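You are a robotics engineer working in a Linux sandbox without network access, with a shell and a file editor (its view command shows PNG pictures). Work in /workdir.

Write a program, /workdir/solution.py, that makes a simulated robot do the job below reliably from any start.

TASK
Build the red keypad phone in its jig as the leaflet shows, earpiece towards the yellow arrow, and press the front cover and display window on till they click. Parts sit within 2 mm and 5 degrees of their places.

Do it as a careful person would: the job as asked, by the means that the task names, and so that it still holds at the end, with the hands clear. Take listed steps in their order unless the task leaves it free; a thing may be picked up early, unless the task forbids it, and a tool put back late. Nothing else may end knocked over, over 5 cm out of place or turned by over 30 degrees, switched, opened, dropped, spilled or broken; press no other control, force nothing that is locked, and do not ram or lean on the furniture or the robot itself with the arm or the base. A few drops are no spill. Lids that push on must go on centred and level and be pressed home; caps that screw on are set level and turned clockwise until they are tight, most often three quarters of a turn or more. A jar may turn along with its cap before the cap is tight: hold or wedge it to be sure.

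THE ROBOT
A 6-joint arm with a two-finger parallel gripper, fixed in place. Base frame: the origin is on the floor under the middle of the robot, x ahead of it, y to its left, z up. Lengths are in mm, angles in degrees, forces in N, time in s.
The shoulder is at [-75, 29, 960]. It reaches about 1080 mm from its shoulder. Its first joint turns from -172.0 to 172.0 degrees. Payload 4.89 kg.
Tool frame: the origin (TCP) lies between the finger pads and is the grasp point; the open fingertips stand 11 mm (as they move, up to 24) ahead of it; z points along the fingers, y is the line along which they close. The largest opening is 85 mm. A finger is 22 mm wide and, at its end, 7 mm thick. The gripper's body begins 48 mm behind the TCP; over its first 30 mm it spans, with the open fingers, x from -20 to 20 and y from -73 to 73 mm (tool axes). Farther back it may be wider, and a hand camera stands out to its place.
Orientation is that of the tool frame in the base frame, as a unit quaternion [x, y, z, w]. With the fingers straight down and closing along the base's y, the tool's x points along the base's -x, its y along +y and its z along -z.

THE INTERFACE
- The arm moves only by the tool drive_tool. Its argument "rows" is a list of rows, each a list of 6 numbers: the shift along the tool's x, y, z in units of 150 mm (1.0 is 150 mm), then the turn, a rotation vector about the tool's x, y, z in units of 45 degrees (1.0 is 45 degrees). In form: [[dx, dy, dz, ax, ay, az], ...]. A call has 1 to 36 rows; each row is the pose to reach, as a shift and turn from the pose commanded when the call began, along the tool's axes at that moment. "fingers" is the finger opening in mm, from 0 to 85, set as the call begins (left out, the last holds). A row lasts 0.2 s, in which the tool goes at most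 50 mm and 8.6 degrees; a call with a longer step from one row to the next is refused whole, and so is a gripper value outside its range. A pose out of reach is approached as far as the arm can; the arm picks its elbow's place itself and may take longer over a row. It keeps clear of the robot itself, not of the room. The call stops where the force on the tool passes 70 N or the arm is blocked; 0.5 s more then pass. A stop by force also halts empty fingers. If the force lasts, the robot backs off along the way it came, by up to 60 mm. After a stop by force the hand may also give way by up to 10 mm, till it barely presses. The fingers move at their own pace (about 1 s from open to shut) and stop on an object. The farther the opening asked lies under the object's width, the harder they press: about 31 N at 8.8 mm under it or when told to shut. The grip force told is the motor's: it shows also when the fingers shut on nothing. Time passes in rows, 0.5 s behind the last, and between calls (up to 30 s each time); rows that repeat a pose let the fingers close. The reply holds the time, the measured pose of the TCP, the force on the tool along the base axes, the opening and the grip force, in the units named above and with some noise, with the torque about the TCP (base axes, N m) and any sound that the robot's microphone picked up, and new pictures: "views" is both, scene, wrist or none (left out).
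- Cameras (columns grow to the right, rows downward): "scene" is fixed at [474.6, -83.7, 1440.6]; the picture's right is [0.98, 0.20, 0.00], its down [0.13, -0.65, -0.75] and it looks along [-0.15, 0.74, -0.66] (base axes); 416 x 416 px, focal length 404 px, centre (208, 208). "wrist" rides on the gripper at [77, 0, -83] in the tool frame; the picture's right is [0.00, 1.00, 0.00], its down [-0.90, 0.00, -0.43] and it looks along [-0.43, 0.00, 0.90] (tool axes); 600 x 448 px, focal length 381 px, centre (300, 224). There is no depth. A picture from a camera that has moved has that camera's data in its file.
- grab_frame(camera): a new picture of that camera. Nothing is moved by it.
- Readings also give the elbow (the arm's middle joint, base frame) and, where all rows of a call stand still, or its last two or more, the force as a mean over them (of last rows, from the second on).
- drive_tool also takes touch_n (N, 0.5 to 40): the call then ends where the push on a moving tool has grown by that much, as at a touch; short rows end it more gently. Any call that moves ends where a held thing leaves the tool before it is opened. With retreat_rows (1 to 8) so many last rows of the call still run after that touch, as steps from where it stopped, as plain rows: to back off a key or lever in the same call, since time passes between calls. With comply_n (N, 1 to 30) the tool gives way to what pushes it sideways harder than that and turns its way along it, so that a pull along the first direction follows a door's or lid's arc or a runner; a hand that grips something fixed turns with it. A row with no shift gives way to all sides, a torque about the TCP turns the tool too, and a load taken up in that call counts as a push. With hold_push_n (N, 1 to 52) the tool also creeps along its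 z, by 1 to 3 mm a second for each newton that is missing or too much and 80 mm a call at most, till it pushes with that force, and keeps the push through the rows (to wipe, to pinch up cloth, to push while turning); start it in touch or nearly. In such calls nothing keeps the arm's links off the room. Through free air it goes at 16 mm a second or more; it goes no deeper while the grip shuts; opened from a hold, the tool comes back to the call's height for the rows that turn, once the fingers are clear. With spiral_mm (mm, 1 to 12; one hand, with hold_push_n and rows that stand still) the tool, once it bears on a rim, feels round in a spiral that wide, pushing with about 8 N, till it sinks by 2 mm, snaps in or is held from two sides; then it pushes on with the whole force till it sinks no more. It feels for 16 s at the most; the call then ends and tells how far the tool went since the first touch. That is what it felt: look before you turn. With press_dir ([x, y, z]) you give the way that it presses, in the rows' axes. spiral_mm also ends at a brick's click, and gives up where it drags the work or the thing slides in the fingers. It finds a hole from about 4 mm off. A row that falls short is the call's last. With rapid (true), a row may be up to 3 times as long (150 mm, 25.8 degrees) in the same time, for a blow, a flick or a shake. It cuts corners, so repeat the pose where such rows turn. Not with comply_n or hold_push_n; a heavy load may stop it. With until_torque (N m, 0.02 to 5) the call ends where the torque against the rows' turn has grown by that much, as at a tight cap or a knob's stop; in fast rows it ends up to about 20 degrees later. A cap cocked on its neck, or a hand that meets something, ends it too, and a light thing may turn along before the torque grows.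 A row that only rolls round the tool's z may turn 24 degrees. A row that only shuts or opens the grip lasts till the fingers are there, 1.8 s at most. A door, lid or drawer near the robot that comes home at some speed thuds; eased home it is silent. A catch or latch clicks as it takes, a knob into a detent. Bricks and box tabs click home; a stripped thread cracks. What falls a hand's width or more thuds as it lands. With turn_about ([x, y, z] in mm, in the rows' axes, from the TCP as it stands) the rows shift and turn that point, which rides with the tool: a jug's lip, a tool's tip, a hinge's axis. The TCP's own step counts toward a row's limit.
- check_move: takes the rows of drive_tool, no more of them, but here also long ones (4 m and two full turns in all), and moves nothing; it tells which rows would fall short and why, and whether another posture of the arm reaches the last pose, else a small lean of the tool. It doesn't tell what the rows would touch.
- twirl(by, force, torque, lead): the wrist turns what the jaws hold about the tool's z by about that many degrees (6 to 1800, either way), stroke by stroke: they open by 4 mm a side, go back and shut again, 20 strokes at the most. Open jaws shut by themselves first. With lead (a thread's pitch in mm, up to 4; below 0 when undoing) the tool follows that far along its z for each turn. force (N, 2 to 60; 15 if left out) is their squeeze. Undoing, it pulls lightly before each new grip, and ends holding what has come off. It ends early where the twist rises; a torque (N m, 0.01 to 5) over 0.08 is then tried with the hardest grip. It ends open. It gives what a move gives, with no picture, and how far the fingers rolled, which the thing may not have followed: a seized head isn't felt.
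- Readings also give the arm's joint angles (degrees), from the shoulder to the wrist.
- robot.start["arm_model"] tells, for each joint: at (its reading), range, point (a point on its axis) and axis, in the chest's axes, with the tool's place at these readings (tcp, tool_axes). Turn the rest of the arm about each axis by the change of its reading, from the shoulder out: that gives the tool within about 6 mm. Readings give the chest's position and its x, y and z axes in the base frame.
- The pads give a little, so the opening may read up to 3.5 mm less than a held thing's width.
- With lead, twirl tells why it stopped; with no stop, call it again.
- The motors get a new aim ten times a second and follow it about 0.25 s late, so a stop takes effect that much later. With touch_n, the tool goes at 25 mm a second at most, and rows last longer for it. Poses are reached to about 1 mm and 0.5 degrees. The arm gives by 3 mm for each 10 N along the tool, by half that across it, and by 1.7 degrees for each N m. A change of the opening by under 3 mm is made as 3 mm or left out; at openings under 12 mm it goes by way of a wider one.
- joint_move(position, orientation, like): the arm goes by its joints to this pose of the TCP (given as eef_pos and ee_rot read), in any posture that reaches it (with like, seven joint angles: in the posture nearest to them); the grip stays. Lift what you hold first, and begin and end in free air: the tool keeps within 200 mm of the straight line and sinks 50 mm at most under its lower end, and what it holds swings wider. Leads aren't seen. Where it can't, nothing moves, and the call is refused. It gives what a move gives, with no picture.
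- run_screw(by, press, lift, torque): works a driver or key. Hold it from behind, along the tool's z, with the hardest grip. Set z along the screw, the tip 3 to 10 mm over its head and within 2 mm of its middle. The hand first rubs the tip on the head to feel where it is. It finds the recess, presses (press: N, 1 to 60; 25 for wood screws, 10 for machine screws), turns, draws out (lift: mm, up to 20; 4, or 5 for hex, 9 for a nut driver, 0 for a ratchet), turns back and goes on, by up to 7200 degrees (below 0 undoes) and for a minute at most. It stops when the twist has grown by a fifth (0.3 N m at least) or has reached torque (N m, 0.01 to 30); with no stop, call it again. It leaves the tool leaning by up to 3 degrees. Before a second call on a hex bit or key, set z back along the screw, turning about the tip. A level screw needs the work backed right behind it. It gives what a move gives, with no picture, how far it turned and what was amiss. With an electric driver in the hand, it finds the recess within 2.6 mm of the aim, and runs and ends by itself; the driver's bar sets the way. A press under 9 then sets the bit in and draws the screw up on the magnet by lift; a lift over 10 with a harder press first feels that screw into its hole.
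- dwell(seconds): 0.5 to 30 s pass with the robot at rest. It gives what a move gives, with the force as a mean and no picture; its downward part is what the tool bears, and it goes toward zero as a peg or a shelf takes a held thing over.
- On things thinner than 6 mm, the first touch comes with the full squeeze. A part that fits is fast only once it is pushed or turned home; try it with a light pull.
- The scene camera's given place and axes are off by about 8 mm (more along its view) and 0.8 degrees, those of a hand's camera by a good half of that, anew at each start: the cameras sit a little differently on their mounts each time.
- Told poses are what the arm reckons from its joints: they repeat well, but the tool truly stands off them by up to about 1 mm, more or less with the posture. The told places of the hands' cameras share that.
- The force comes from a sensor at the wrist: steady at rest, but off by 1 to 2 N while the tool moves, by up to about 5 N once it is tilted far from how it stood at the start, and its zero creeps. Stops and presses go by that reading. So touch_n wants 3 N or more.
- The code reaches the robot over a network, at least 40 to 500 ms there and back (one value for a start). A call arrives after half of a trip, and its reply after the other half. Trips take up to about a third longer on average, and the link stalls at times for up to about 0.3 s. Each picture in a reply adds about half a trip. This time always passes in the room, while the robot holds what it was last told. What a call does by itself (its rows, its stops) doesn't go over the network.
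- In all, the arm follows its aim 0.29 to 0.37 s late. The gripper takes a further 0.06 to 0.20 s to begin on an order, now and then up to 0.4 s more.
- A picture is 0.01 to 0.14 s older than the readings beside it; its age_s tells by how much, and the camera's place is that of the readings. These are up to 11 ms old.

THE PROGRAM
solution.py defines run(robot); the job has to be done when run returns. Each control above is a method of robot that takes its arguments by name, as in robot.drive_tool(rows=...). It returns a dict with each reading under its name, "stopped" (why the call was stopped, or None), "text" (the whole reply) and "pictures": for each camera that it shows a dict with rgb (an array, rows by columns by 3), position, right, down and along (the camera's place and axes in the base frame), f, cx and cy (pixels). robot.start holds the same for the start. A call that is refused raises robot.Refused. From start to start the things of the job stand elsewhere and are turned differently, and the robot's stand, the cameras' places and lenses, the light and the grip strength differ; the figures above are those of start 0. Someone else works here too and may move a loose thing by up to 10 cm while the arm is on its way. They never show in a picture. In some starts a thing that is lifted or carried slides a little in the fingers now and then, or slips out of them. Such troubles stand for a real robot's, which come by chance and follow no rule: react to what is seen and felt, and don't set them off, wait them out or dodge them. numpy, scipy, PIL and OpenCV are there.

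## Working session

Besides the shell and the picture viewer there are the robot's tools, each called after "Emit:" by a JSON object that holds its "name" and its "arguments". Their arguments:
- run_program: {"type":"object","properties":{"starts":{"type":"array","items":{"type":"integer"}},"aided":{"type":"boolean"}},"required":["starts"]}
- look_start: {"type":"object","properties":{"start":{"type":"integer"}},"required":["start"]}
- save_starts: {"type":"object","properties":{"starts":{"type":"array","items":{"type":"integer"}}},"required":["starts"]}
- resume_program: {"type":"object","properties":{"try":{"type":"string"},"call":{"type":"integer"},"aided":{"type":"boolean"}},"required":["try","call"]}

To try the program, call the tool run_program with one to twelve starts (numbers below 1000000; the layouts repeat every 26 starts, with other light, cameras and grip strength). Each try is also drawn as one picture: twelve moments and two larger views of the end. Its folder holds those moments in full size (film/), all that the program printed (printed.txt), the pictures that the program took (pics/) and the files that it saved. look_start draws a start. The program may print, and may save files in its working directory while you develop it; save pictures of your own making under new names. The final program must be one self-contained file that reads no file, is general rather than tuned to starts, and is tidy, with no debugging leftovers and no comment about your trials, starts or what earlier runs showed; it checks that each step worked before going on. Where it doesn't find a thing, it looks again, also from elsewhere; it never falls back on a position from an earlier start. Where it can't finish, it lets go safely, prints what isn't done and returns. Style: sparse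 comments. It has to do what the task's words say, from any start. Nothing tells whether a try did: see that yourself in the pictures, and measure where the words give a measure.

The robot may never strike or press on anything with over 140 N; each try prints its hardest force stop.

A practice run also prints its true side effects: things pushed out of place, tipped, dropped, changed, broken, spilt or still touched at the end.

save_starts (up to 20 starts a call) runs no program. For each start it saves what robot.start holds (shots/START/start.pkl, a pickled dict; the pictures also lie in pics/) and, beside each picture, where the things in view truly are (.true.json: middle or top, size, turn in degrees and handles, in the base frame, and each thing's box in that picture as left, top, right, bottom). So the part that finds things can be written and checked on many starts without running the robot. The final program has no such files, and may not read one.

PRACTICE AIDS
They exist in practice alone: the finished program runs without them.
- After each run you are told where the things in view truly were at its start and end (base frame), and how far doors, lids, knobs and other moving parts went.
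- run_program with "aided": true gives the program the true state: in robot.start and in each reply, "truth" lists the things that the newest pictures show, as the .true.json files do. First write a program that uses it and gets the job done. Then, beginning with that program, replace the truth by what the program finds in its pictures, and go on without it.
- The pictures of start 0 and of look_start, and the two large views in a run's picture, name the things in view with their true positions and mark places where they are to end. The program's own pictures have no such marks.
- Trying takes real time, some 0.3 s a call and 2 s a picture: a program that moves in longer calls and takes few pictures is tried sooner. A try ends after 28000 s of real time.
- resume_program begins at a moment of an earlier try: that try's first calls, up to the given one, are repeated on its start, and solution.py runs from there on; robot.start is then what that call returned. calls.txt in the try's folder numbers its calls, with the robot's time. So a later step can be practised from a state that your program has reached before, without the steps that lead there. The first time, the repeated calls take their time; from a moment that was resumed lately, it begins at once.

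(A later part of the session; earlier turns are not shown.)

```bash
cd /workdir; cat dev/p3_hand.py; cat dev/dbg.py; cat dev/build.sh dev/resume.sh; cat dev/x5.py dev/x6.py
```

```text
# ------------------------------------------------------------------ motion

FINGERS_DOWN = rigid(turn=(180, 0, 0))
ARM_SPAN, WRIST_ASIDE, WRIST_AHEAD, WRIST_TO_TCP, WRIST_RANGE = 809.0, 133.5, 100.0, 242.0, 168.0


class Trouble(Exception):
    """A step did not work."""


class Slip(Trouble):
    """The held part has left the fingers."""


def tool_pose(position, yaw, lean=0.0, roll=0.0):
    """Fingers down with the tool's x along yaw; a lean of 25 degrees points the camera straight down."""
    return frame(*position, yaw) @ FINGERS_DOWN @ rigid(turn=(roll, 0, 0)) @ rigid(turn=(0, lean, 0))


def turned_about(point, turn):
    return rigid(point, turn) @ rigid(-np.asarray(point))


def tilt_and_yaw(tool):
    """A tool's orientation as a yaw followed by a tilt (rotation vector) about a level axis."""
    axis = np.cross((0, 0, -1), tool[:3, 2])
    tilt = axis / max(norm(axis), 1e-9) * (180 - tilt_of(tool))
    return tilt, yaw_of(rigid(turn=-tilt) @ tool)


class Hand:
    """Moves the tool through poses in the base frame and keeps track of what was commanded."""

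    def __init__(self, robot):
        self.robot = robot
        self.mount = np.eye(4)
        self.holding = False
        self.table = -np.inf
        self.base = np.add(robot.start['arm_model']['point'][0], robot.start['chest position'])
        self.note(robot.start)
        self.aim = self.pose

    def note(self, reading):
        self.reading = reading
        self.pose = rigid(reading['eef_pos'], Rotation.from_quat(reading['ee_rot']).as_rotvec(degrees=True))
        self.opening = reading['width']

    def posture(self, pose):
        """For a pose: how far the arm must stretch, the last joint's angle, and the height of the forearm's end."""
        wrist = pose[:3, 3] - WRIST_TO_TCP * pose[:3, 2] - self.base
        bearing = np.arctan2(wrist[1], wrist[0]) - np.arcsin(min(1.0, WRIST_ASIDE / norm(wrist[:2])))
        across = np.array([-np.sin(bearing), np.cos(bearing), 0])
        ahead = np.cross(pose[:3, 2], across)
        ahead /= norm(ahead)
        forearm = wrist - WRIST_ASIDE * across - WRIST_AHEAD * ahead
        return norm(forearm), np.degrees(np.arctan2(ahead @ pose[:3, 1], -ahead @ pose[:3, 0])), forearm[2] + self.base[2]

    def reaches(self, pose):
        stretch, wrist, height = self.posture(pose)
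        return stretch < ARM_SPAN and abs(wrist) < WRIST_RANGE and height > self.table + 88

    def within_reach(self, pose, pivot=None):
        """The pose, swung about a point towards the robot as far as it takes to be reached."""
        pivot = place(pose, (0, 0, 22)) if pivot is None else pivot
        outward = (pivot - self.base) * (1, 1, 0)
        axis = np.cross(outward / norm(outward), (0, 0, 1))
        for swing in range(0, 50, 2):
            for spin in (0, 15, -15, 30, -30):
                swung = turned_about(pivot, swing * axis) @ turned_about(pivot, (0, 0, spin)) @ pose
                if self.reaches(swung):
                    return swung
                if self.posture(swung)[0] >= ARM_SPAN:
                    break
        raise Trouble('a place is out of reach')

    def path(self, start, goal, pace):
        """Poses a row apart, eased at both ends, turning the way round that the wrist allows."""
        (tilt, yaw), (last_tilt, last_yaw) = tilt_and_yaw(start), tilt_and_yaw(goal)
        turn = wrap(last_yaw - yaw)
        turn += 360 * round((self.posture(start)[1] - self.posture(goal)[1] - turn) / 360)
        rows = max(norm(goal[:3, 3] - start[:3, 3]) / pace, np.hypot(turn, norm(last_tilt - tilt)) / 7.5)
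        speed = np.ones(int(np.ceil(rows + 1e-9)))
        if len(speed) > 2:
            speed = np.r_[0.5, speed[1:], 0.5]
        return [rigid(start[:3, 3] + t * (goal[:3, 3] - start[:3, 3]), tilt + t * (last_tilt - tilt))
                @ tool_pose((0, 0, 0), yaw + t * turn) for t in np.cumsum(speed) / speed.sum()]

    def move(self, *goals, pace=40.0, rest=0, **options):
        """Goes through the goals in short rows; gives the reason if the arm was stopped."""
        poses = []
        for goal in goals:
            poses += self.path(poses[-1] if poses else self.aim, goal, pace)
        poses += poses[-1:] * rest
        while poses:
            part, poses = poses[:20], poses[20:]
            rows = [(twist(inverse(self.aim) @ p) / (150, 150, 150, 45, 45, 45)).tolist() for p in part]
            self.note(self.robot.drive_tool(rows=rows, **options))
            line, self.aim = [self.aim] + part, part[-1]
            if self.reading['stopped']:
                line = np.array([p[:3, 3] for p in line])
                line = np.linspace(line[:-1], line[1:], 40).reshape(-1, 3)
                nearest = line[np.linalg.norm(line - self.pose[:3, 3], axis=1).argmin()]
                self.aim = shifted(self.aim, nearest - self.aim[:3, 3])
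                self.resync(2.5, 1.0)
                if 'changed by' not in self.reading['stopped']: log('  stop:', self.reading['stopped'][:90], ps(self.pose), self.reading['ft_force'])  #D
            if self.holding and (self.reading['grip_force'] < 3 or 'left the tool' in (self.reading['stopped'] or '')):
                self.holding = False
                raise Slip('it slipped out of the fingers')
            if self.reading['stopped']:
                return self.reading['stopped']
        return None

    def resync(self, shift, turn, share=0.0):
        """Takes the measured pose as the commanded one where the two have come apart."""
        off = twist(inverse(self.aim) @ self.pose)
        apart = norm(off[:3]) > shift or norm(off[3:]) > turn
        if apart: log('  resync', off)  #D
        self.aim = self.pose if apart else self.aim @ rigid(share * off[:3], share * off[3:])
        return apart

    def travel(self, *goals, rest=1, **options):
        """A move through free air that has to arrive."""
        for _ in range(3):
            stopped = self.move(*goals, rest=rest, **options)
            if stopped and 'left the tool' not in stopped:
                raise Trouble('the arm was stopped: ' + stopped)
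            if not stopped and not self.resync(2.0, 0.8, 0.25):
                return
            goals = goals[-1:]
        if norm(self.pose[:3, 3] - goals[-1][:3, 3]) > 5:
            raise Trouble('the arm fell short of a pose')

    def rise(self, height, **options):
        self.travel(self.within_reach(shifted(self.aim, (0, 0, height))), **options)

    def lower(self, distance, force=3.5, pace=1.5):
        """Straight down by so much, or until a touch; tells whether it touched."""
        return self.move(shifted(self.aim, (0, 0, -distance)), pace=pace, rest=1, touch_n=force) is not None

    def grip(self, width):
        self.move(self.aim, rest=1, fingers=width - 2.8)
        if width - 2.3 < self.opening < width - 1:
            self.move(self.aim, rest=1, fingers=width - 6)
        self.holding = self.reading['grip_force'] > 4 and self.opening > width - 3
        return self.holding

    def let_go(self):
        self.holding = False
        self.move(self.aim, rest=1, fingers=min(self.opening + 4, 85))
        self.rise(16, pace=6)

    def look(self):
        picture = self.robot.grab_frame(camera='wrist')['pictures']['wrist']
        return View(picture, self.mount, self.opening)


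import pickle as _pk, time as _time
np.set_printoptions(precision=2, suppress=True, linewidth=220)
def ps(p): return '[%7.2f %7.2f %7.2f | %5.2f %5.2f %7.2f]'%(*p[:3,3],np.degrees(np.arcsin(p[2,1])),-np.degrees(np.arcsin(p[2,0])),yaw_of(p))
def fs(f): return ps(f.pose)+' s%.2f c%.2f v%.2f'%f[1:4]
_N=[0,0]
_print=print
def log(*a):
    with open('log.txt','a') as f: _print('c%d p%d'%tuple(_N),*[('%.2f'%x if isinstance(x,float) else x) for x in a],file=f)
def print(*a):
    _print(*a)
    with open('log.txt','a') as f: _print(*a,file=f)
def sounds(h): return [l for l in h.reading['text'].split('\n') if not l.startswith(('time_s','eef_pos','ee_rot','ft_force','torque','width','grip_force','joint','elbow','chest','mean force'))]
class _Count:
    def __init__(s,r): s._r=r; s.start=r.start; s.Refused=r.Refused; s.w=85
    def __getattr__(s,k):
        f=getattr(s._r,k)
        def g(**a):
            out=f(**a);_N[0]+=1
            s.w=out.get('width',s.w)
            if out.get('pictures'): _N[1]+=1; _W.append(s.w)
            t=[l for l in out['text'].split('\n') if 'sound' in l.lower() or 'heard' in l.lower()]
            if t: log('   SOUND',t)
            return out
        return g
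_W=[]
_run=run
def run(robot):
    t=_time.process_time()
    try: _run(_Count(robot))
    finally:
        log('cpu',_time.process_time()-t); _pk.dump(_W,open('widths.pkl','wb'))

def dump(job,step):
    if job.robot.start['time_s']>0: return
    _pk.dump(dict(call=_N[0],mount=job.hand.mount,jig=job.jig,built={m.name:p for m,p in job.built.items()},aim=job.hand.aim,
        survey=[{k:(v.astype(np.uint8) if k=='rgb' else v) for k,v in x.__dict__.items() if k!='fingers'} for x in job.survey],
        arm=job.robot.start['arm_model'],chest=job.robot.start['chest position'],reading={k:v for k,v in job.hand.reading.items() if k!='pictures'}),
        open('state%d.pkl'%[s.model.name for s in STEPS].index(step.model.name),'wb'))
def restore(robot,path):
    st=_pk.load(open(path,'rb'));robot=_Count(robot)
    robot.start={**st['reading'],**robot.start,'arm_model':st['arm'],'chest position':st['chest']}
    job=Job(robot);job.hand.mount=st['mount'];job.jig=st['jig'];job.hand.aim=st['aim'];job.hand.table=job.jig[2,3]+TABLE;job.hand.resync(1.5,.6)
    names={s.model.name:s.model for s in STEPS};job.built={names[k]:p for k,p in st['built'].items()}
    for d in st['survey']:
        v=View.__new__(View);v.__dict__.update(d);v.rgb=v.rgb.astype(np.float32);v.fingers=[finger_model(85)];job.survey.append(v)
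    return job
#!/bin/bash
# dev/build.sh [final]
cd /workdir
if [ "$1" = final ]; then cat dev/p[1-9]_*.py | grep -v '  #D$' > solution.py; else cat dev/p[1-9]_*.py dev/dbg.py > solution.py; fi
python -m pyflakes solution.py 2>/dev/null; python -c "import ast;ast.parse(open('solution.py').read())"; wc -l solution.py
#!/bin/bash
# dev/resume.sh runs/NNN_startS STEP [exp.py defining go(job,k)]
cd /workdir
cat dev/p[1-9]_*.py dev/dbg.py > solution.py
if [ -n "$3" ]; then cat $3 >> solution.py; else printf 'def go(job,k):\n    for step in STEPS[k:]: job.fit_part(step)\n' >> solution.py; fi
printf "def run(robot):\n    go(restore(robot,'/workdir/$1/state$2.pkl'),$2)\n" >> solution.py
python -c "import pickle;print('call',pickle.load(open('$1/state$2.pkl','rb'))['call'])"
_put = Job.put_in
_R = {}
def put(self, step):
    if 'rng' not in _R: _R['rng'] = np.random.default_rng(int(self.robot.start['pictures']['scene']['rgb'].astype(np.int64).sum()) if 'pictures' in self.robot.start and 'scene' in self.robot.start['pictures'] else 0)
    rng = _R['rng']
    if step.model.name in _R or rng.random() > CHANCE.get(step.model.name, 0.5):
        _R[step.model.name] = 1
        return _put(self, step)
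    _R[step.model.name] = 1
    hand = self.hand
    seat, now = self.seat_of(step), hand.pose @ self.held
    way = (now - seat)[:3, 3] * (1, 1, 0)
    d = min(rng.uniform(0, 30) if rng.random() < 0.6 else rng.uniform(30, 110), norm(way))
    goal = shifted(seat, way / max(norm(way), 1) * d + np.r_[rng.uniform(-3, 3, 2), 0])
    goal[2, 3] = max(self.jig[2, 3] + 20, seat[2, 3] + step.hover + 7) + 2
    t = 500 / step.model.size.max()
    goal = goal @ rigid(turn=(*rng.uniform(-1, 1, 2) * min(t, 20), rng.uniform(-8, 8)))
    goal = hand.within_reach(goal @ inverse(self.held), goal[:3, 3]) @ self.held
    log('  DROP', twist(inverse(self.jig) @ goal))
    self.carry(goal)
    hand.holding = False
    hand.move(hand.aim, rest=1, fingers=hand.opening + 4)
    raise Slip('it slipped on purpose')
Job.put_in = put
CHANCE = {'aerial block': 1, 'loudspeaker': 1, 'shaker motor': 1, 'earpiece': 1}
def go(job,k):
    old=job.survey; real=job.guesses; job.hand.holding=False; job.hand.aim=job.hand.pose; job.hand.rise(30)
    where=level(job.hand.pose,job.jig[2,3])
    def first(model,afresh):
        job.guesses=real; job.last=where
        if model in OVERTURNED: job.before=old
        return real(model,afresh)
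    job.guesses=first
    for step in STEPS[k:k+N]:
        try: job.fit_part(step)
        except Trouble as t: print('FAILED',t); return
    print('done')
N=1
```

```bash
cd /workdir; sed -n 1,340p dev/p4_job.py
```

```text
# --------------------------------------------------------------------- job

JIG, SHELL, BOARD, KEYS = jig_model(), shell_model(), board_model(), keys_model()
COVER, WINDOW = cover_model(), window_model()
TABLE, TRAY, STAND = -12.0, -7.0, 0.0
SURE = 0.38
TURN_FROM, TURN_TO = 52, -26
USUAL_VIEWS = ((-240, -60), (0, -150), (230, -60))
WIDER_VIEWS = ((330, -20), (250, -190), (80, -250), (0, 0), (-130, -250), (-320, -190), (-330, -20))

# onto, seat: the thing that takes the part, and where on it.  turn, aside, tip: the tool's yaw on the
# part, its offset, and the fingertips' height over the part's bottom.  span: the width gripped.
# hover, release: the part's height over its seat when it is lined up, and the lowest that it is taken to.
# touch: the opening and the height at which the fingertips may bear on it.
Step = namedtuple('Step', 'model onto seat turn aside tip span hover release touch')
STEPS = [
    Step(SHELL, JIG, (0, 0, 0), -90, (0, 0), 2.8, 54, 7, -1.5, (0, 2)),
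    Step(battery_model(), SHELL, (0, -14, 2), 0, (0, 0), 2.1, 52, 5, -1.5, (0, 5.4)),
    Step(aerial_model(), SHELL, (5, -51, 2), 0, (0, 0), 1.6, 11, 6.5, 0, (0, 5.4)),
    Step(speaker_model(), SHELL, (-9, 29, 2), 180, (1, 0), 1.9, 20, 6, 3.8, (0, 5.4)),
    Step(motor_model(), SHELL, (14, 29, 2), 180, (-2.5, 0), 2.0, 16, 6, -1.5, (0, 5.4)),
    Step(BOARD, SHELL, (0, 0, 8), -90, (0, 0), -1.5, 48, 7, -1.5, (0, 4.2)),
    Step(display_model(), BOARD, (0, 23.5, 1.5), -90, (0, 0), 0.7, 38, 5, -1.5, (0, 4.4)),
    Step(earpiece_model(), BOARD, (2.1, 52.4, 1.5), -90, (0, 3.8), 0.9, 16, 5.5, -1.5, (0, 4.1)),
    Step(KEYS, BOARD, (0, -23.5, 1.5), -90, (0, 0), 3.2, 38.8, 5, -1.5, None),
    Step(COVER, SHELL, (0, 0, 8), -90, (0, 0), 3.5, 54, 8, -1.5, (42, 8.7)),
    Step(WINDOW, COVER, (0, 23.5, 7), -90, (0, 0), 0.1, 40, 4.5, -1.5, (26, 3)),
]
OVERTURNED = {step.model: [overturned_model(step.model, colour, roll) for roll in (0, 90, 45)]
              for step, colour in zip(STEPS, (None, None, 'orange', 'dark', 'blue', None, None, 'silver')) if colour}
LEANS = range(-36, 45, 4)

# play: how much wider the open fingers stand.  depth: how far they reach down the part's sides.
Grasp = namedtuple('Grasp', 'tool span lean final play depth', defaults=(0, 0))


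def middle(model, pose):
    return place(pose, (0, 0, model.size[2] / 2))


def level(pose, z=None):
    return frame(*pose[:2, 3], pose[2, 3] if z is None else z, yaw_of(pose))


def lies_within(model, where, pose, margin=0):
    return (np.abs(place(inverse(where), pose[:3, 3])[:2]) < model.size[:2] / 2 + margin).all()


def nearest_alike(model, pose, yaw):
    """Of the poses in which a symmetric part looks the same, the one nearest to a yaw."""
    turn = wrap(yaw - yaw_of(pose))
    return pose @ frame(yaw=round(turn / model.period) * model.period if model.period else turn)


def tool_on_part(turn, aside, tip, span, lean=0.0):
    """The tool's pose on a part; a leaning finger grips with its lowest corner."""
    towards_corner = np.sign(lean) * np.interp(abs(lean), (4, 12, 30, 45), (0, 7, 8, 11))
    tool = tool_pose((*aside, 0), turn, lean) @ rigid((towards_corner, 0, -finger_reach(span)))
    low = min(place(tool, (x, 0, finger_reach(span)))[2] for x in (-11, 11))
    return shifted(tool, (0, 0, tip - low))


def grasp_at(turn, aside, tip, span, lean, final):
    return Grasp(tool_on_part(turn, aside, tip, span, lean), span, lean, final)


def quality(seen):
    return seen.support * min(seen.colour, 0.75) * min(1.0, seen.seen / 0.5)


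class Job:
    def __init__(self, robot):
        self.robot = robot
        self.hand = Hand(robot)
        self.jig = None
        self.built = {}
        self.survey, self.before, self.changes = [], [], []
        self.origins, self.hints, self.blocked = [], [], []
        self.held, self.clearness = np.eye(4), 0.0
        self.last, self.spot = None, None

    # ---- looking

    def aim_at(self, point, yaw, distance, lean=0.0, roll=0.0, aside=0.0):
        """The tool's pose for a view of a point, from farther off where tall things may stand."""
        tool = tool_pose((0, 0, 0), yaw, lean, roll)
        tool = shifted(tool, point - place(tool @ CAMERA_ON_TOOL, (aside, 0, distance)))
        tool = self.hand.within_reach(tool, point)
        if self.jig is not None and distance < 300:
            ends = place(inverse(self.jig) @ tool, ((0, -50, 12), (0, 50, 12), (95, 0, -65)))
            if (ends[:, 2] < np.interp(np.hypot(*ends[:, :2].T), (200, 330, 410, 440), (0, 66, 70, 105))).any():
                return self.aim_at(point, yaw, distance + 10, lean, roll, aside)
        return tool

    def go(self, goal, **options):
        """Travels to a pose, over everything that lies on the table."""
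        start = self.hand.aim
        goals = [goal]
        if self.jig is not None and norm(goal[:2, 3] - start[:2, 3]) > 25:
            top = self.jig[2, 3] + 85
            goals = [self.hand.within_reach(shifted(p, (0, 0, top - p[2, 3])))
                     for p in (start, goal) if p[2, 3] < top - 1] + goals
        self.hand.travel(*goals, **options)

    def look_at(self, *where, **how):
        self.go(self.aim_at(*where, **how), fingers=85)
        return self.hand.look()

    def facing(self, point):
        """The tool's yaw that puts the camera on the robot's side of a point."""
        x, y = (self.hand.base - point)[:2]
        return np.degrees(np.arctan2(y, x))

    def look_down(self, point, distance=300, turn=0):
        return self.look_at(point, self.facing(point) + turn, distance)

    def jig_guesses(self):
        picture = self.robot.start['pictures']['scene']
        for _ in range(2):
            found = [(score, pose) for z in (700, 760, 820) for score, pose in search(JIG, View(picture), z, 2)
                     if norm(pose[:2, 3] - self.hand.base[:2]) < 1100]
            log('scene', [round(s, 2) for s, _ in found])  #D
            yield from distinct(found, 120)[:3]
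            picture = self.robot.grab_frame(camera='scene')['pictures']['scene']

    def find_jig(self):
        for guess in self.jig_guesses():
            view = self.look_down(guess[:3, 3], 330)
            _, pose = seek(JIG, view, guess[2, 3] + np.arange(-96, 97, 12), around=guess[:3, 3], radius=150)
            seen = fit(JIG, guess if pose is None else pose, [view], FREE, reach=5)
            ways = [seen.pose, seen.pose @ frame(yaw=180)]
            yellow = [likeness(view.sample(view.project(place(p, (0, 76, 1.5)))[None, None]), 'yellow').item()
                      for p in ways]
            log('jig', fs(seen), 'arrow', yellow)  #D
            if seen.support > 0.45 and seen.colour > 0.45 and max(yellow) > 2 * min(yellow):
                self.jig = level(ways[int(np.argmax(yellow))])
                if self.measure_jig(view):
                    return
        raise Trouble('the jig was not found')

    def sight_jig(self, view):
        """The jig as one view shows it, wherever the camera's offset has put it."""
        found = [pose for _, pose in search(JIG, view, self.jig[2, 3], 1, self.jig[:3, 3], 35)]
        starts = [self.jig] + [pose @ frame(yaw=180 * (pose[:2, 0] @ self.jig[:2, 0] < 0)) for pose in found]
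        return max((fit(JIG, start, [view], FREE, reach=7) for start in starts), key=lambda seen: seen.support)

    def measure_jig(self, far):
        """Feels the jig's height and looks at it from all sides, which also tells how the camera sits."""
        hand, yaw = self.hand, self.facing(self.jig[:3, 3])
        views = [far, self.look_at(self.jig[:3, 3], yaw, 170)]
        self.jig = level(self.sight_jig(views[1]).pose)
        centre = self.jig[:3, 3]
        self.go(tool_pose(centre + (0, 0, finger_reach(20) + 26), yaw_of(self.jig) - 90), fingers=20, rest=3)
        if not hand.lower(52):
            raise Trouble('the jig is not where it was seen')
        height = hand.pose[2, 3] - finger_reach(hand.opening)
        hand.rise(30)
        for turn, lean, roll in ((-80, 0, 0), (-80, 22, 0), (0, 10, -20), (0, -18, 0), (0, 10, 20),
                                 (80, 22, 0), (80, 0, 0)):
            views.append(self.look_at(centre, yaw + turn, 185, lean, roll))
        for _ in range(2):
            sightings = [(view, self.sight_jig(view)) for view in views]
            log('   ', np.array([f.support for _, f in sightings]))  #D
            best = max(seen.support for _, seen in sightings)
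            sightings = [(view, seen) for view, seen in sightings if seen.support > 0.8 * best]
            hand.mount, self.jig, error = calibrate(sightings, height)
            log('mount', twist(hand.mount), ps(self.jig), error, 'touch', height)  #D
            if len(sightings) > 6 and error < 2:
                hand.table = self.jig[2, 3] + TABLE
                return True
            for view in views:
                view.camera = view.told @ hand.mount
        return False

    def things(self, but=None):
        return [(JIG, self.jig)] + [(m, p) for m, p in self.built.items() if m is not but]

    def on_jig(self, pose, margin=0):
        return lies_within(JIG, self.jig, pose, margin)

    def registered(self, view, others):
        """The view, moved so that the jig shows just where it is known to be."""
        seen = fit(JIG, self.jig, [view], (1.5, 1.5, 0.3, 0.05, 0.05, 0.2), self.things()[1:] + others, 1.5)
        if seen.support < 0.55: log('    reg', twist(inverse(self.jig) @ seen.pose), '%.2f' % seen.support)  #D
        if seen.support > 0.35:
            view.camera, view.tool = (self.jig @ inverse(seen.pose) @ p for p in (view.camera, view.tool))
        return view

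    def follow(self, base, views, others):
        """Keeps up with a part that has shifted within its play."""
        if base in self.built:
            seen = fit(base, self.built[base], views, (0.5, 0.5, 0.05, 0.02, 0.02, 0.4), self.things(base) + others, 1)
            log('    base', twist(inverse(self.built[base]) @ seen.pose), 's%.2f c%.2f v%.2f' % seen[1:4])  #D
            if seen.support > 0.45 and seen.seen > 0.15:
                self.built[base] = seen.pose

    # ---- finding a part

    def look_round(self, places, turn=0):
        return [self.look_down(place(self.jig, (x, y, TRAY)), turn=turn) for x, y in places]

    def on_table(self, pose):
        """Whether a pose lies in the work area before the leaflet."""
        x, y, _ = place(inverse(self.jig), pose[:3, 3])
        return abs(x) < 480 and -360 < y < 115

    def vacated(self, pose, within):
        return any(norm(pose[:2, 3] - origin[:2, 3]) < within for origin in self.origins)

    def hits(self, model, views, heights=(TABLE, STAND), **where):
        found = [(score, pose) for view in views for z in heights
                 for score, pose in search(model, view, self.jig[2, 3] + z, 3, **where)
                 if score > 0.2 and self.on_table(pose) and (self.last is not None or not self.on_jig(pose))]
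        found.sort(key=lambda hit: -hit[0])  #D
        log('  hits', [(round(s, 2), place(inverse(self.jig), p[:3, 3]).round().tolist()) for s, p in found[:5]])  #D
        return distinct(found, 20)

    def traces(self):
        """The places where the table has changed since the part was first looked for."""
        self.changes = [(view, change_map(old, view, self.jig[2, 3] + TRAY))
                        for old, view in zip(self.before, self.survey)]
        found = []
        for view, change in self.changes:
            smooth = cv2.GaussianBlur(change, (0, 0), 3)
            peaks = np.argwhere((smooth == cv2.dilate(smooth, np.ones((15, 15)))) & (smooth > 1))[:, ::-1]
            found += [(smooth[y, x], frame(*view.ground([(x, y)], self.jig[2, 3])[0], yaw_of(self.jig)))
                      for x, y in peaks[view.inside(peaks, 6)]]
        log('  traces', [(round(float(s), 1), place(inverse(self.jig), p[:3, 3]).round().tolist()) for s, p in sorted(found, key=lambda h: -h[0])[:6]])  #D
        return list(filter(self.on_table, distinct(found, 20)))

    def guesses(self, model, afresh):
        """Places to look for a part: where it was, then near there, then all over the table."""
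        if afresh or not self.survey:
            self.survey = self.look_round(USUAL_VIEWS)
        known = [] if self.last is None else [self.last]
        if afresh or not known:
            found = self.hits(model, self.survey, (TABLE, TRAY) if model in (SHELL, COVER) else (STAND,))
            known = [pose for pose in found if not self.vacated(pose, 15)][:1] + known
        yield from known
        for pose in known:
            yield from self.hits(model, [self.look_down(pose[:3, 3], 290)], around=pose[:3, 3], radius=160)[:3]
        self.survey = self.look_round(USUAL_VIEWS)
        yield from self.hints + self.traces()[:5]
        yield from self.hits(model, self.survey)[:4]
        yield from self.hits(model, self.look_round(WIDER_VIEWS, 25))[:5]

    def is_new(self, shape, pose):
        """Whether a plain shape lies where the part was set down, or where something other than its stand is new."""
        if self.staged(pose):
            return True
        if self.vacated(pose, 5) and pose[2, 3] < self.jig[2, 3] + STAND - 1.5:
            return False
        return any(view.sample(view.project(place(pose, shape.spots))[None], change).mean() > 1.3
                   for view, change in self.changes)

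    def staged(self, pose):
        return self.spot is not None and norm(pose[:3, 3] - self.spot[:3, 3]) < 35

    def merit(self, shape, seen):
        if seen.support < 0.4 or seen.colour < 0.4:
            return min(quality(seen), 0.2)
        if shape.roll is None:
            return quality(seen)
        doubt = 0.03 + 0.003 * tilt_of(seen.pose) + 0.001 * (shape.roll % 90)
        return quality(seen) - doubt if self.is_new(shape, seen.pose) else 0.0

    def best_fit(self, shape, guess, views, others):
        """The shape's best fit near a guess, with its merit."""
        def laid(pose):
            slack = (30, 30, 4, 6, 6, 30) if shape.roll is None else (30, 30, 2, 1, 1, 30)
            seen = fit(shape, pose, views, slack, others, 3 + shape.size.max() / 30)
            return self.merit(shape, seen), seen.pose

        def best(fits):
            return max(fits, key=lambda scored: scored[0])

        heights = self.jig[2, 3] + np.array((TABLE, TRAY, STAND, 5) + ((10, 16) if others else ()))
        fits = [laid(guess)]
        for z in sorted(heights, key=lambda z: abs(z - guess[2, 3])):
            fits += [laid(pose) for _, pose in search(shape, views[0], z, 1 + 2 * (shape.roll is not None),
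                                                      guess[:3, 3], 30)]
            if best(fits)[0] > SURE:
                break
        else:
            start = best(fits)[1]
            fits += [laid(start @ turned_about(middle(shape, np.eye(4)), (*tilt, 0)))
                     for tilt in np.r_[disc(12, sides=4), disc(24, sides=8)]]
        pose = best(fits)[1]
        return best(fits + [laid(pose), laid(pose @ frame(yaw=shape.period / 2))])

    def laid_out(self):
        """The yaw of a round part, which is kept as it was laid out, square to the key mat beside it."""
        return yaw_of((self.hits(KEYS, self.survey, (STAND,)) + [self.jig])[0] if self.last is None else self.last)

    def inspect(self, step, guess):
        """The shape that the part shows and its pose, from two close views of a place, if it is there."""
        model, others = step.model, []
        near = self.on_jig(guess, 15)
        square = yaw_of(self.jig) if near or model.period else self.laid_out()
        guess = nearest_alike(model, guess, square)
        yaw = yaw_of(self.jig) - 90 if near else yaw_of(guess) + step.turn
        if abs(wrap(yaw - self.facing(guess[:3, 3]))) > 100:
            yaw += 180
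        distance = max(160 + 0.3 * model.size.max(), 0 if near else 188 + self.jig[2, 3] - guess[2, 3])
        views = [self.look_at(middle(model, guess), yaw, distance, aside=aside) for aside in (-42, 42)]
        if near:
            views = [self.registered(view, [(model, guess)]) for view in views]
            self.follow(step.onto, views, [(model, guess)])
            others = self.things()
        fits = {model: self.best_fit(model, guess, views, others)}
        if fits[model][0] < SURE and (self.changes or self.staged(guess)):
            fits.update({shape: self.best_fit(shape, guess, views, others) for shape in OVERTURNED.get(model, ())})
        shape = max(fits, key=lambda shape: fits[shape][0])
        merit, pose = fits[shape]
        log('  inspect', ps(pose), 'q%.2f' % merit, place(inverse(self.jig), pose[:3, 3]), shape.roll, np.array([m for m, _ in fits.values()]))  #D
        if merit < 0.25:
            return None, None
        z = min(self.jig[2, 3] + np.array([TABLE, TRAY, STAND]), key=lambda z: abs(z - pose[2, 3]))
        if not near and abs(z - pose[2, 3]) < 1.6 and np.radians(tilt_of(pose)) * shape.size[:2].min() < 1.2:
            pose = fit(shape, level(pose, 0.6 * z + 0.4 * pose[2, 3]), views, (3, 3, 0.02, 0.05, 0.05, 3), reach=1).pose
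        return shape, nearest_alike(shape, pose, square if shape is model or self.spot is None else yaw_of(self.spot))

    def locate(self, step, afresh):
        for guess in self.guesses(step.model, afresh):
            shape, pose = self.inspect(step, guess)
            if shape:
                if self.last is None:
                    self.origins.append(pose)
                self.last = pose
                return shape, pose
        return None, None

    # ---- taking

    def can_take(self, pose, grasp):
        return all(self.hand.reaches(shifted(pose @ grasp.tool, (0, 0, z))) for z in (0, 25))

    def final_grasps(self, step, shape):
        """The grasps with which a part can be put in its seat or, if it lies overturned, be turned over."""
        if shape is not step.model:
```

```bash
cd /workdir; sed -n 340,680p dev/p4_job.py
```

```text
        if shape is not step.model:
            return [grasp_at(90, (0, 0), 0.9, shape.size[0], TURN_FROM, True)]
        backs = (0, 12, 24) if shape.size[1] > 100 else (0,)
        grasps = [grasp_at(step.turn, np.add(step.aside, (0, -back)), step.tip - 0.1 * abs(lean), step.span, lean, True)
                  for lean in (0, -2, 2, -4, 4, -5, 5, -6, 6, -8, 8, -10, 10) for back in backs]
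        grasps = [grasp for grasp in grasps if self.can_take(self.seat_of(step), grasp)]
        if not grasps:
            raise Trouble('its seat is out of reach')
        return [grasp for grasp in grasps if abs(grasp.lean) <= max(4, abs(grasps[0].lean))]

    def other_grasps(self, step, shape):
        """Grasps that only serve to bring a part to a free spot, in one list for each width gripped."""
        size, tip = shape.size[:2], max(0.5, shape.size[2] / 2 - 2.5)
        if shape is step.model:
            size = size + step.span - size[int(step.turn % 180 == 0)]
            tip = step.tip if shape.size[2] > 7 else min(step.tip, 0.5)
        for across in (0, 90) if shape.period else range(0, 180, 15):
            along, span = size if across == 0 else size[::-1]
            limit = max(along / 2 + 7 if along < 30 else 0.35 * along, 10) if shape.period else 10
            if span < 60:
                tools = [tool_on_part(0, (0, 0), tip, span, lean) for lean in LEANS]
                moves = [frame(yaw=turn) @ frame(x) for turn in (across, across + 180)
                         for x in np.linspace(-limit, limit, 15 if shape.period else 9)]
                yield [Grasp(move @ tool, span, lean, False) for move in moves for tool, lean in zip(tools, LEANS)]

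    def rated(self, shape, pose, grasps, relief):
        """Grasps of one width, raised clear of what stands round the part, each with its merit."""
        span, tools = grasps[0].span, np.array([grasp.tool for grasp in grasps])
        ahead = tools[0, :3, :3] @ (0, 1, 0)
        across = np.cross(ahead, (0, 0, 1))
        half = abs(across @ shape.size) / 2 - 0.5 if shape.period else 1.5
        depths = np.arange(0.1, min(shape.size[2], 5), 0.2)
        section = np.linspace(-half, half, int(2 * half / 1.5) + 1)[:, None, None] * across
        section = place(pose, section + (shape.size[2] - depths)[:, None] * (0, 0, 1))
        tools = pose @ tools
        local = np.einsum('ncdk,nkj->ncdj', section - tools[:, None, None, :3, 3], tools[:, :3, :3])
        effort = 0.008 * np.abs([grasp.lean for grasp in grasps]) + 0.3 * np.abs(local[:, :, 0, 0].mean(1)) / max(half, 10)

        def depth(rise):
            raised = local - (rise[:, None] * tools[:, 2, :3])[:, None, None]
            held = 0.2 * ((np.abs(raised[..., 0]) < 10.5) & (raised[..., 2] < finger_reach(span))).sum(2)
            return np.minimum(held[:, 2:], held[:, :-2]).max(1)

        for play, tight in ((11, 0), (6, 0.05), (3, 0.2)):
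            points = np.einsum('nij,mj->nmi', tools[:, :3, :3], finger_points(span, play)) + tools[:, None, :3, 3]
            rises = [(relief.under(points, margin) + 0.2 - points[..., 2]).max(1).clip(0) for margin in (1, 2.5)]
            deep, safe = map(depth, rises)
            low = points[..., 2] < points[..., 2].min(1, keepdims=True) + 3
            doubt = sum((relief.overlap(points, marks) * low).sum(1) for marks in self.blocked)
            merits = np.interp(deep, (0, 2, 3, 5), (-12, 1, 3.2, 3.6)) + 0.15 * safe.clip(0, 3) - effort - tight - doubt
            merits += grasps[0].final * np.where(rises[0] < 0.3, 1.2, 0.5)
            for grasp, tool, rise, held, merit in zip(grasps, tools, rises[0], deep, merits):
                tool = pose[2, :3] * rise + grasp.tool[:3, 3]
                yield merit, grasp._replace(tool=np.c_[grasp.tool[:, :3], np.r_[tool, 1]], play=play, depth=held)

    def best_grasp(self, step, shape, pose, final=True):
        """The grasp within reach that gets the best hold on a part where it lies."""
        ways = list(self.other_grasps(step, shape))
        if final and (shape is step.model or self.staged(pose)):
            ways.append(self.final_grasps(step, shape))
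        floor = pose[2, 3] - np.abs(pose[2, :2]) @ shape.size[:2] / 2
        floor = floor if floor < self.jig[2, 3] + STAND - 3 else self.jig[2, 3] + TRAY
        relief = Relief(self.things(), pose[:3, 3], shape.size.max() / 2 + 35, floor)
        rated = [entry for way in ways for entry in self.rated(shape, pose, way, relief)]
        for merit, grasp in sorted(rated, key=lambda entry: -entry[0]):
            if self.can_take(pose, grasp):
                log('  grasp', 'm%.2f' % merit, twist(inverse(FINGERS_DOWN) @ grasp.tool)[:3], 'yaw', yaw_of(grasp.tool), *grasp[1:])  #D
                return grasp
        raise Trouble('it is out of reach')

    def fit_held(self, model, view, others, shift, turn, reach):
        """Fits the held part, with its slack given along and about the tool's axes."""
        axes = np.abs(self.held[:3, :3].T)
        return fit(model, view.tool @ self.held, [view], np.r_[axes @ shift, axes @ turn], others, reach)

    def take(self, model, pose, grasp):
        hand, others = self.hand, self.things() if self.on_jig(pose, 15) else []
        above = (0, 0, 19 - min(grasp.depth, 5))
        self.go(shifted(pose @ grasp.tool, above), fingers=grasp.span + grasp.play, rest=2)
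        seen = fit(model, pose, [hand.look()], (3, 3, 0.05, 0.2, 0.2, 2), others, 2.5)
        log('  before', twist(inverse(pose) @ seen.pose), 's%.2f c%.2f v%.2f' % seen[1:4])  #D
        if seen.support < 0.35 or seen.colour < 0.2:
            raise Trouble('it is no longer where it was seen')
        pose = seen.pose
        goal = pose @ grasp.tool
        hand.travel(shifted(goal, above), rest=0)
        touched = hand.lower(hand.pose[2, 3] - goal[2, 3], pace=2.5)
        for _ in range(0 if touched else 4):
            high = hand.pose[2, 3] - goal[2, 3]
            if -0.85 < high < 0.3:
                break
            hand.move(shifted(hand.aim, (0, 0, -0.6 * np.sign(high))), rest=1)
        log('  at', touched, 'high', hand.pose[2, 3] - goal[2, 3])  #D
        if hand.pose[2, 3] - goal[2, 3] > max(1.3, grasp.depth - 2):
            raise Trouble('something is in the way of the fingers')
        x, _, z, _, pitch, _ = twist(inverse(hand.pose) @ pose @ grasp.tool)
        self.held = rigid((x, 0, z), (0, pitch, 0)) @ inverse(grasp.tool)
        if not hand.grip(grasp.span):
            log('  missed', hand.opening, hand.reading['grip_force'])  #D
            raise Trouble('the fingers missed it')
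        view = hand.look()
        self.held = shifted(self.held, (0, 0, (inverse(view.tool) @ pose)[2, 3] - self.held[2, 3]))
        seen = self.fit_held(model, view, others, (2, 0.12, 0.05), (0.2, 0.4, 0.3), 2.5)
        log('  gripped', hand.opening, hand.reading['grip_force'], twist(inverse(view.tool) @ seen.pose @ grasp.tool), 's%.2f c%.2f v%.2f' % seen[1:4])  #D
        self.held, self.clearness = inverse(view.tool) @ seen.pose, seen.support
        hand.rise(8, pace=4, rest=0, touch_n=15)

    def carry(self, goal):
        """Brings the held part to a pose, over everything that lies on the table."""
        hand = self.hand
        top = max(self.jig[2, 3] + 20, goal[2, 3])
        way = [hand.within_reach(shifted(p, (0, 0, max(0, top - p[2, 3]))) @ inverse(self.held), p[:3, 3])
               for p in (hand.aim @ self.held, goal)]
        hand.travel(*way, goal @ inverse(self.held), pace=30)

    def free_spot(self, step, shape, grasp):
        """A bare place on the table before the jig, from which the part can be taken as it has to be held."""
        view = self.look_down(place(self.jig, (0, -180, TABLE)))
        smooth = cv2.GaussianBlur(view.rgb, (0, 0), 1.5)
        grid = np.dstack(np.meshgrid(np.linspace(-1, 1, 25), np.linspace(-1, 1, 25), [0])).reshape(-1, 3)
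        table = np.median(view.sample(view.project(place(self.jig, grid * 60 + (0, -190, TABLE)))[None], smooth)[0], 0)

        def clutter(spot):
            points = place(spot, grid * (shape.size / 2 + (22 if shape is step.model else 40)))
            colours = view.sample(view.project(points)[None], smooth)[0]
            off = np.log((colours.clip(0) + 10) / (table + 10))
            odd = (np.ptp(off, axis=1) > 0.2) | (np.abs(off.mean(1)) > 0.45) | ~view.visible(points, [])
            return odd.mean() + norm(spot[:3, 3] - self.jig[:3, 3]) / 1e4

        final = self.final_grasps(step, shape)[0]
        yaws = (0, 45, -45, 90, -90) if shape is step.model else (50, 65, 80)
        spots = [self.jig @ frame(x, y, TABLE, yaw) for yaw in yaws
                 for y in (-140, -165, -190, -215, -240) for x in (0, -25, 25, -50, 50)]
        spots = [spot for spot in spots if self.can_take(spot, grasp) and self.can_take(spot, final)]
        if not spots:
            raise Trouble('there is no place to set it down')
        self.spot = min(spots, key=clutter)
        log('  spot', twist(inverse(self.jig) @ self.spot), clutter(self.spot))  #D
        return self.spot

    def set_down(self, pose):
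        self.carry(shifted(pose, (0, 0, 14)))
        self.hand.lower(20)
        self.last = level(self.hand.pose @ self.held, self.jig[2, 3] + TABLE)
        self.hand.let_go()

    def turn_over(self, shape, pose):
        """Gives the held part nearly a quarter turn, always the same way round, and lets it tip the rest."""
        self.set_down(level(pose) @ turned_about(middle(shape, np.eye(4)), (TURN_TO - TURN_FROM, 0, 0)))

    # ---- putting in

    def seat_of(self, step):
        base = self.jig if step.onto is JIG else self.built[step.onto]
        return base @ frame(*step.seat)

    def in_hand(self, step):
        """Where the held part is, as seen beside the jig, in the axes of its seat."""
        model, view = step.model, self.hand.look()
        view = self.registered(view, [(model, view.tool @ self.held)])
        seen = self.fit_held(model, view, self.things(), (1.5, 0.1, 0.05), (0.2, 0.4, 0.3), 2.5)
        moved = twist(inverse(view.tool @ self.held) @ seen.pose)  #D
        if norm((seen.pose - view.tool @ self.held)[:3, 3]) > 0.5 or seen.support < self.clearness - 0.1:
            slid = self.fit_held(model, view, self.things(), (0.6, 0.15, 4), (0.3, 4, 0.5), 8)
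            log('  slid?', moved, twist(inverse(view.tool @ self.held) @ slid.pose), 's%.2f vs %.2f' % (slid.support, seen.support))  #D
            seen = slid if slid.support > seen.support - 0.03 else seen
            self.held, self.clearness = inverse(view.tool) @ seen.pose, seen.support
        self.follow(step.onto, [view], [(model, seen.pose)])
        log('  held', moved, 's%.2f c%.2f v%.2f' % seen[1:4], 'off', twist(inverse(self.seat_of(step)) @ seen.pose))  #D
        return inverse(self.seat_of(step)) @ seen.pose

    def line_up(self, step):
        """Steers the held part over its seat; the arm itself moves in steps of about a millimetre."""
        hand = self.hand
        for attempt in range(6):
            pose = self.in_hand(step)
            error = twist(inverse(pose) @ frame(z=step.hover))
            miss = np.hypot(norm(error[:2]), np.radians(error[5]) * step.model.size.max() / 4)
            if miss < 0.4 + 0.08 * attempt and abs(error[2]) < 1.5:
                return
            error *= 1.0 if norm(error[:3]) > 1.5 else 0.6
            hand.move(hand.aim @ self.held @ rigid(error[:3], error[3:]) @ inverse(self.held), pace=5, rest=1)
            hand.resync(2.5, 1.0)

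    def put_in(self, step):
        hand = self.hand
        self.carry(shifted(self.seat_of(step), (0, 0, step.hover + 7)))
        for again in (True, True, False):
            self.line_up(step)
            height = (hand.pose @ self.held)[2, 3] - self.seat_of(step)[2, 3]
            hand.lower(height - step.release, 7 if step.span > 53 else 3.5, 1)
            log('  down', hand.reading['ft_force'])  #D
            pose = self.in_hand(step)
            if not again or pose[2, 3] < 1.25 or np.abs(pose[:2, 3]).max() < (0.8 if step.touch else 0.2):
                break
            hand.rise(max(step.hover - pose[2, 3], 2), pace=3)
        self.last = self.seat_of(step) @ level(pose, 0)
        hand.let_go()

    def feel(self, step, pose):
        """Sets the fingertips on a part; tells how far above its seated height it is."""
        opening, height = step.touch
        lean = self.final_grasps(step, step.model)[0].lean
        top = level(pose, self.seat_of(step)[2, 3]) @ tool_on_part(step.turn, step.aside, height, opening, lean)
        self.go(shifted(top, (0, 0, 10)), fingers=opening, rest=3)
        self.hand.lower(13, pace=1)
        log('  FEEL', self.hand.pose[2, 3] - top[2, 3])  #D
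        return self.hand.pose[2, 3] - top[2, 3]

    def nudge(self, step, pose, rise):
        """Slides a part that rides on the rim of its pocket over it, under a light push."""
        hand = self.hand
        start = shifted(hand.aim, (0, 0, -np.clip(rise, 0, 1.6)))
        goal = level(self.seat_of(step), 0) @ inverse(level(pose, 0)) @ start
        ring = [shifted(goal, (x, y, 0)) for x, y in disc(1.5, sides=8)]
        hand.move(start, goal, *ring, ring[0], goal, pace=1, rest=1)
        log('  nudged', hand.pose[2, 3] - start[2, 3], hand.reading['ft_force'])  #D

    def press(self, step, rise):
        """Pushes on till the catch is heard; tells whether the part went home."""
        hand, start = self.hand, self.hand.pose
        heard = False
        for _ in range(18):
            stopped = hand.move(shifted(hand.aim, (0, 0, -2)), pace=1, rest=2)
            log('  press', rise + hand.pose[2, 3] - start[2, 3], hand.reading['ft_force'], sounds(hand))  #D
            if heard or stopped or hand.reading['ft_force'][2] > 42:
                break
            heard = any(sound in hand.reading['text'] for sound in ('snap', 'click'))
        hand.move(start, pace=5)
        return heard

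    def settled(self, step, pose):
        """For a part at its seat: checks that it is home, and helps it if it is not."""
        model, hand = step.model, self.hand
        off = twist(inverse(self.seat_of(step)) @ pose)
        log('  CHECK', off)  #D
        centred = np.abs(off[:2]).max() < 1.3 and abs(off[5]) < min(4, 200 / model.size.max())
        if step.touch is None:
            return centred and off[2] < 1.1 and tilt_of(pose) < 2.4
        rise = self.feel(step, pose)
        if model in (COVER, WINDOW):
            home = centred and -1.2 < rise < 2.4 and self.press(step, rise)
        else:
            home = centred and -1.5 < rise < 0.8
        if not home:
            self.nudge(step, pose, rise)
        hand.rise(14, pace=7)
        return home

    def shift(self, step, shape, pose, final=True):
        """Takes a part and brings it one stage on: into its seat, onto its next side, or to a free spot."""
        grasp = self.best_grasp(step, shape, pose, final)
        points = place(pose @ grasp.tool, finger_points(grasp.span, grasp.play))
        self.blocked.append(points[points[:, 2] < points[:, 2].min() + 3])
        spot = None if grasp.final else self.free_spot(step, shape, grasp)
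        self.take(shape, pose, grasp)
        if not grasp.final:
            self.set_down(spot)
        elif shape is step.model:
            self.put_in(step)
        else:
            self.turn_over(shape, pose)
        self.blocked = []

    def uncover(self, pose):
        """Sets the cover aside, if a part that is lost or has fallen may lie in one of its openings."""
        step = next(step for step in STEPS if step.model is COVER)
        for guess in [guess for guess in self.hits(COVER, self.survey, (TRAY,)) if not self.on_jig(guess)][:1]:
            if pose is None or lies_within(COVER, guess, pose) and pose[2, 3] < guess[2, 3] + 6.5:
                _, cover = self.inspect(step, guess)
                if cover is not None:
                    self.shift(step, COVER, cover, final=False)
                    self.hints = [cover @ frame(y=y) for y in (23.5, -23.5)]
                    self.last, self.spot = self.hints[0] if pose is None else pose, None
                    return True
        return False

    def fit_part(self, step):
        """Brings one part home, from wherever it lies or comes to lie."""
        log('==', step.model.name); dump(self, step)  #D
        self.last, self.spot = None, None
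        self.before, self.changes, self.hints, self.blocked = [], [], [], []
        self.final_grasps(step, step.model)
        if step.model in OVERTURNED:
            self.before = self.survey = self.look_round(USUAL_VIEWS)
        failures = nudges = 0
        for _ in range(28):
            try:
                shape, pose = self.locate(step, failures % 4 == 3)
                astray = pose is None or failures and not self.on_jig(pose)
                if astray and step.model.size.max() < 41 and not self.hints and self.uncover(pose):
                    continue
                if pose is None:
                    break
                off = twist(inverse(self.seat_of(step)) @ pose)
                if shape is step.model and norm(off[:2]) < 4.5 and abs(off[5]) < 15 and nudges < 3:
                    if self.settled(step, pose):
                        self.built[shape] = level(pose, self.seat_of(step)[2, 3])
                        return
                    nudges += 1
                    if step.touch:
                        continue
                nudges = 0
                self.shift(step, shape, pose)
                failures = 0
            except Trouble as trouble:
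                print('%s: %s' % (step.model.name, trouble))
                log('  TROUBLE', ps(self.hand.pose))  #D
                failures += 1
                self.back_off(isinstance(trouble, Slip))
        raise Trouble('the %s could not be fitted' % step.model.name)

    def back_off(self, slipped=False):
        """Sets down whatever is held, and takes the hand up."""
        hand = self.hand
        if hand.holding or slipped:
            self.last = level(hand.pose @ self.held, self.jig[2, 3])
        if hand.holding:
            hand.holding = False
            hand.lower(80, pace=3)
        hand.let_go()


def run(robot):
    job = Job(robot)
    try:
        job.find_jig()
        for step in STEPS:
            job.fit_part(step)
        print('The phone is built.')
    except (Trouble, robot.Refused) as trouble:
        print('Stopped: %s. Not fitted: %s.' % (trouble, ', '.join(s.model.name for s in STEPS if s.model not in job.built)))
    try:
        if job.hand.holding:
            job.back_off()
        job.hand.rise(110)
    except (Trouble, robot.Refused) as trouble:
        print('The hand could not be taken clear: %s.' % trouble)
```

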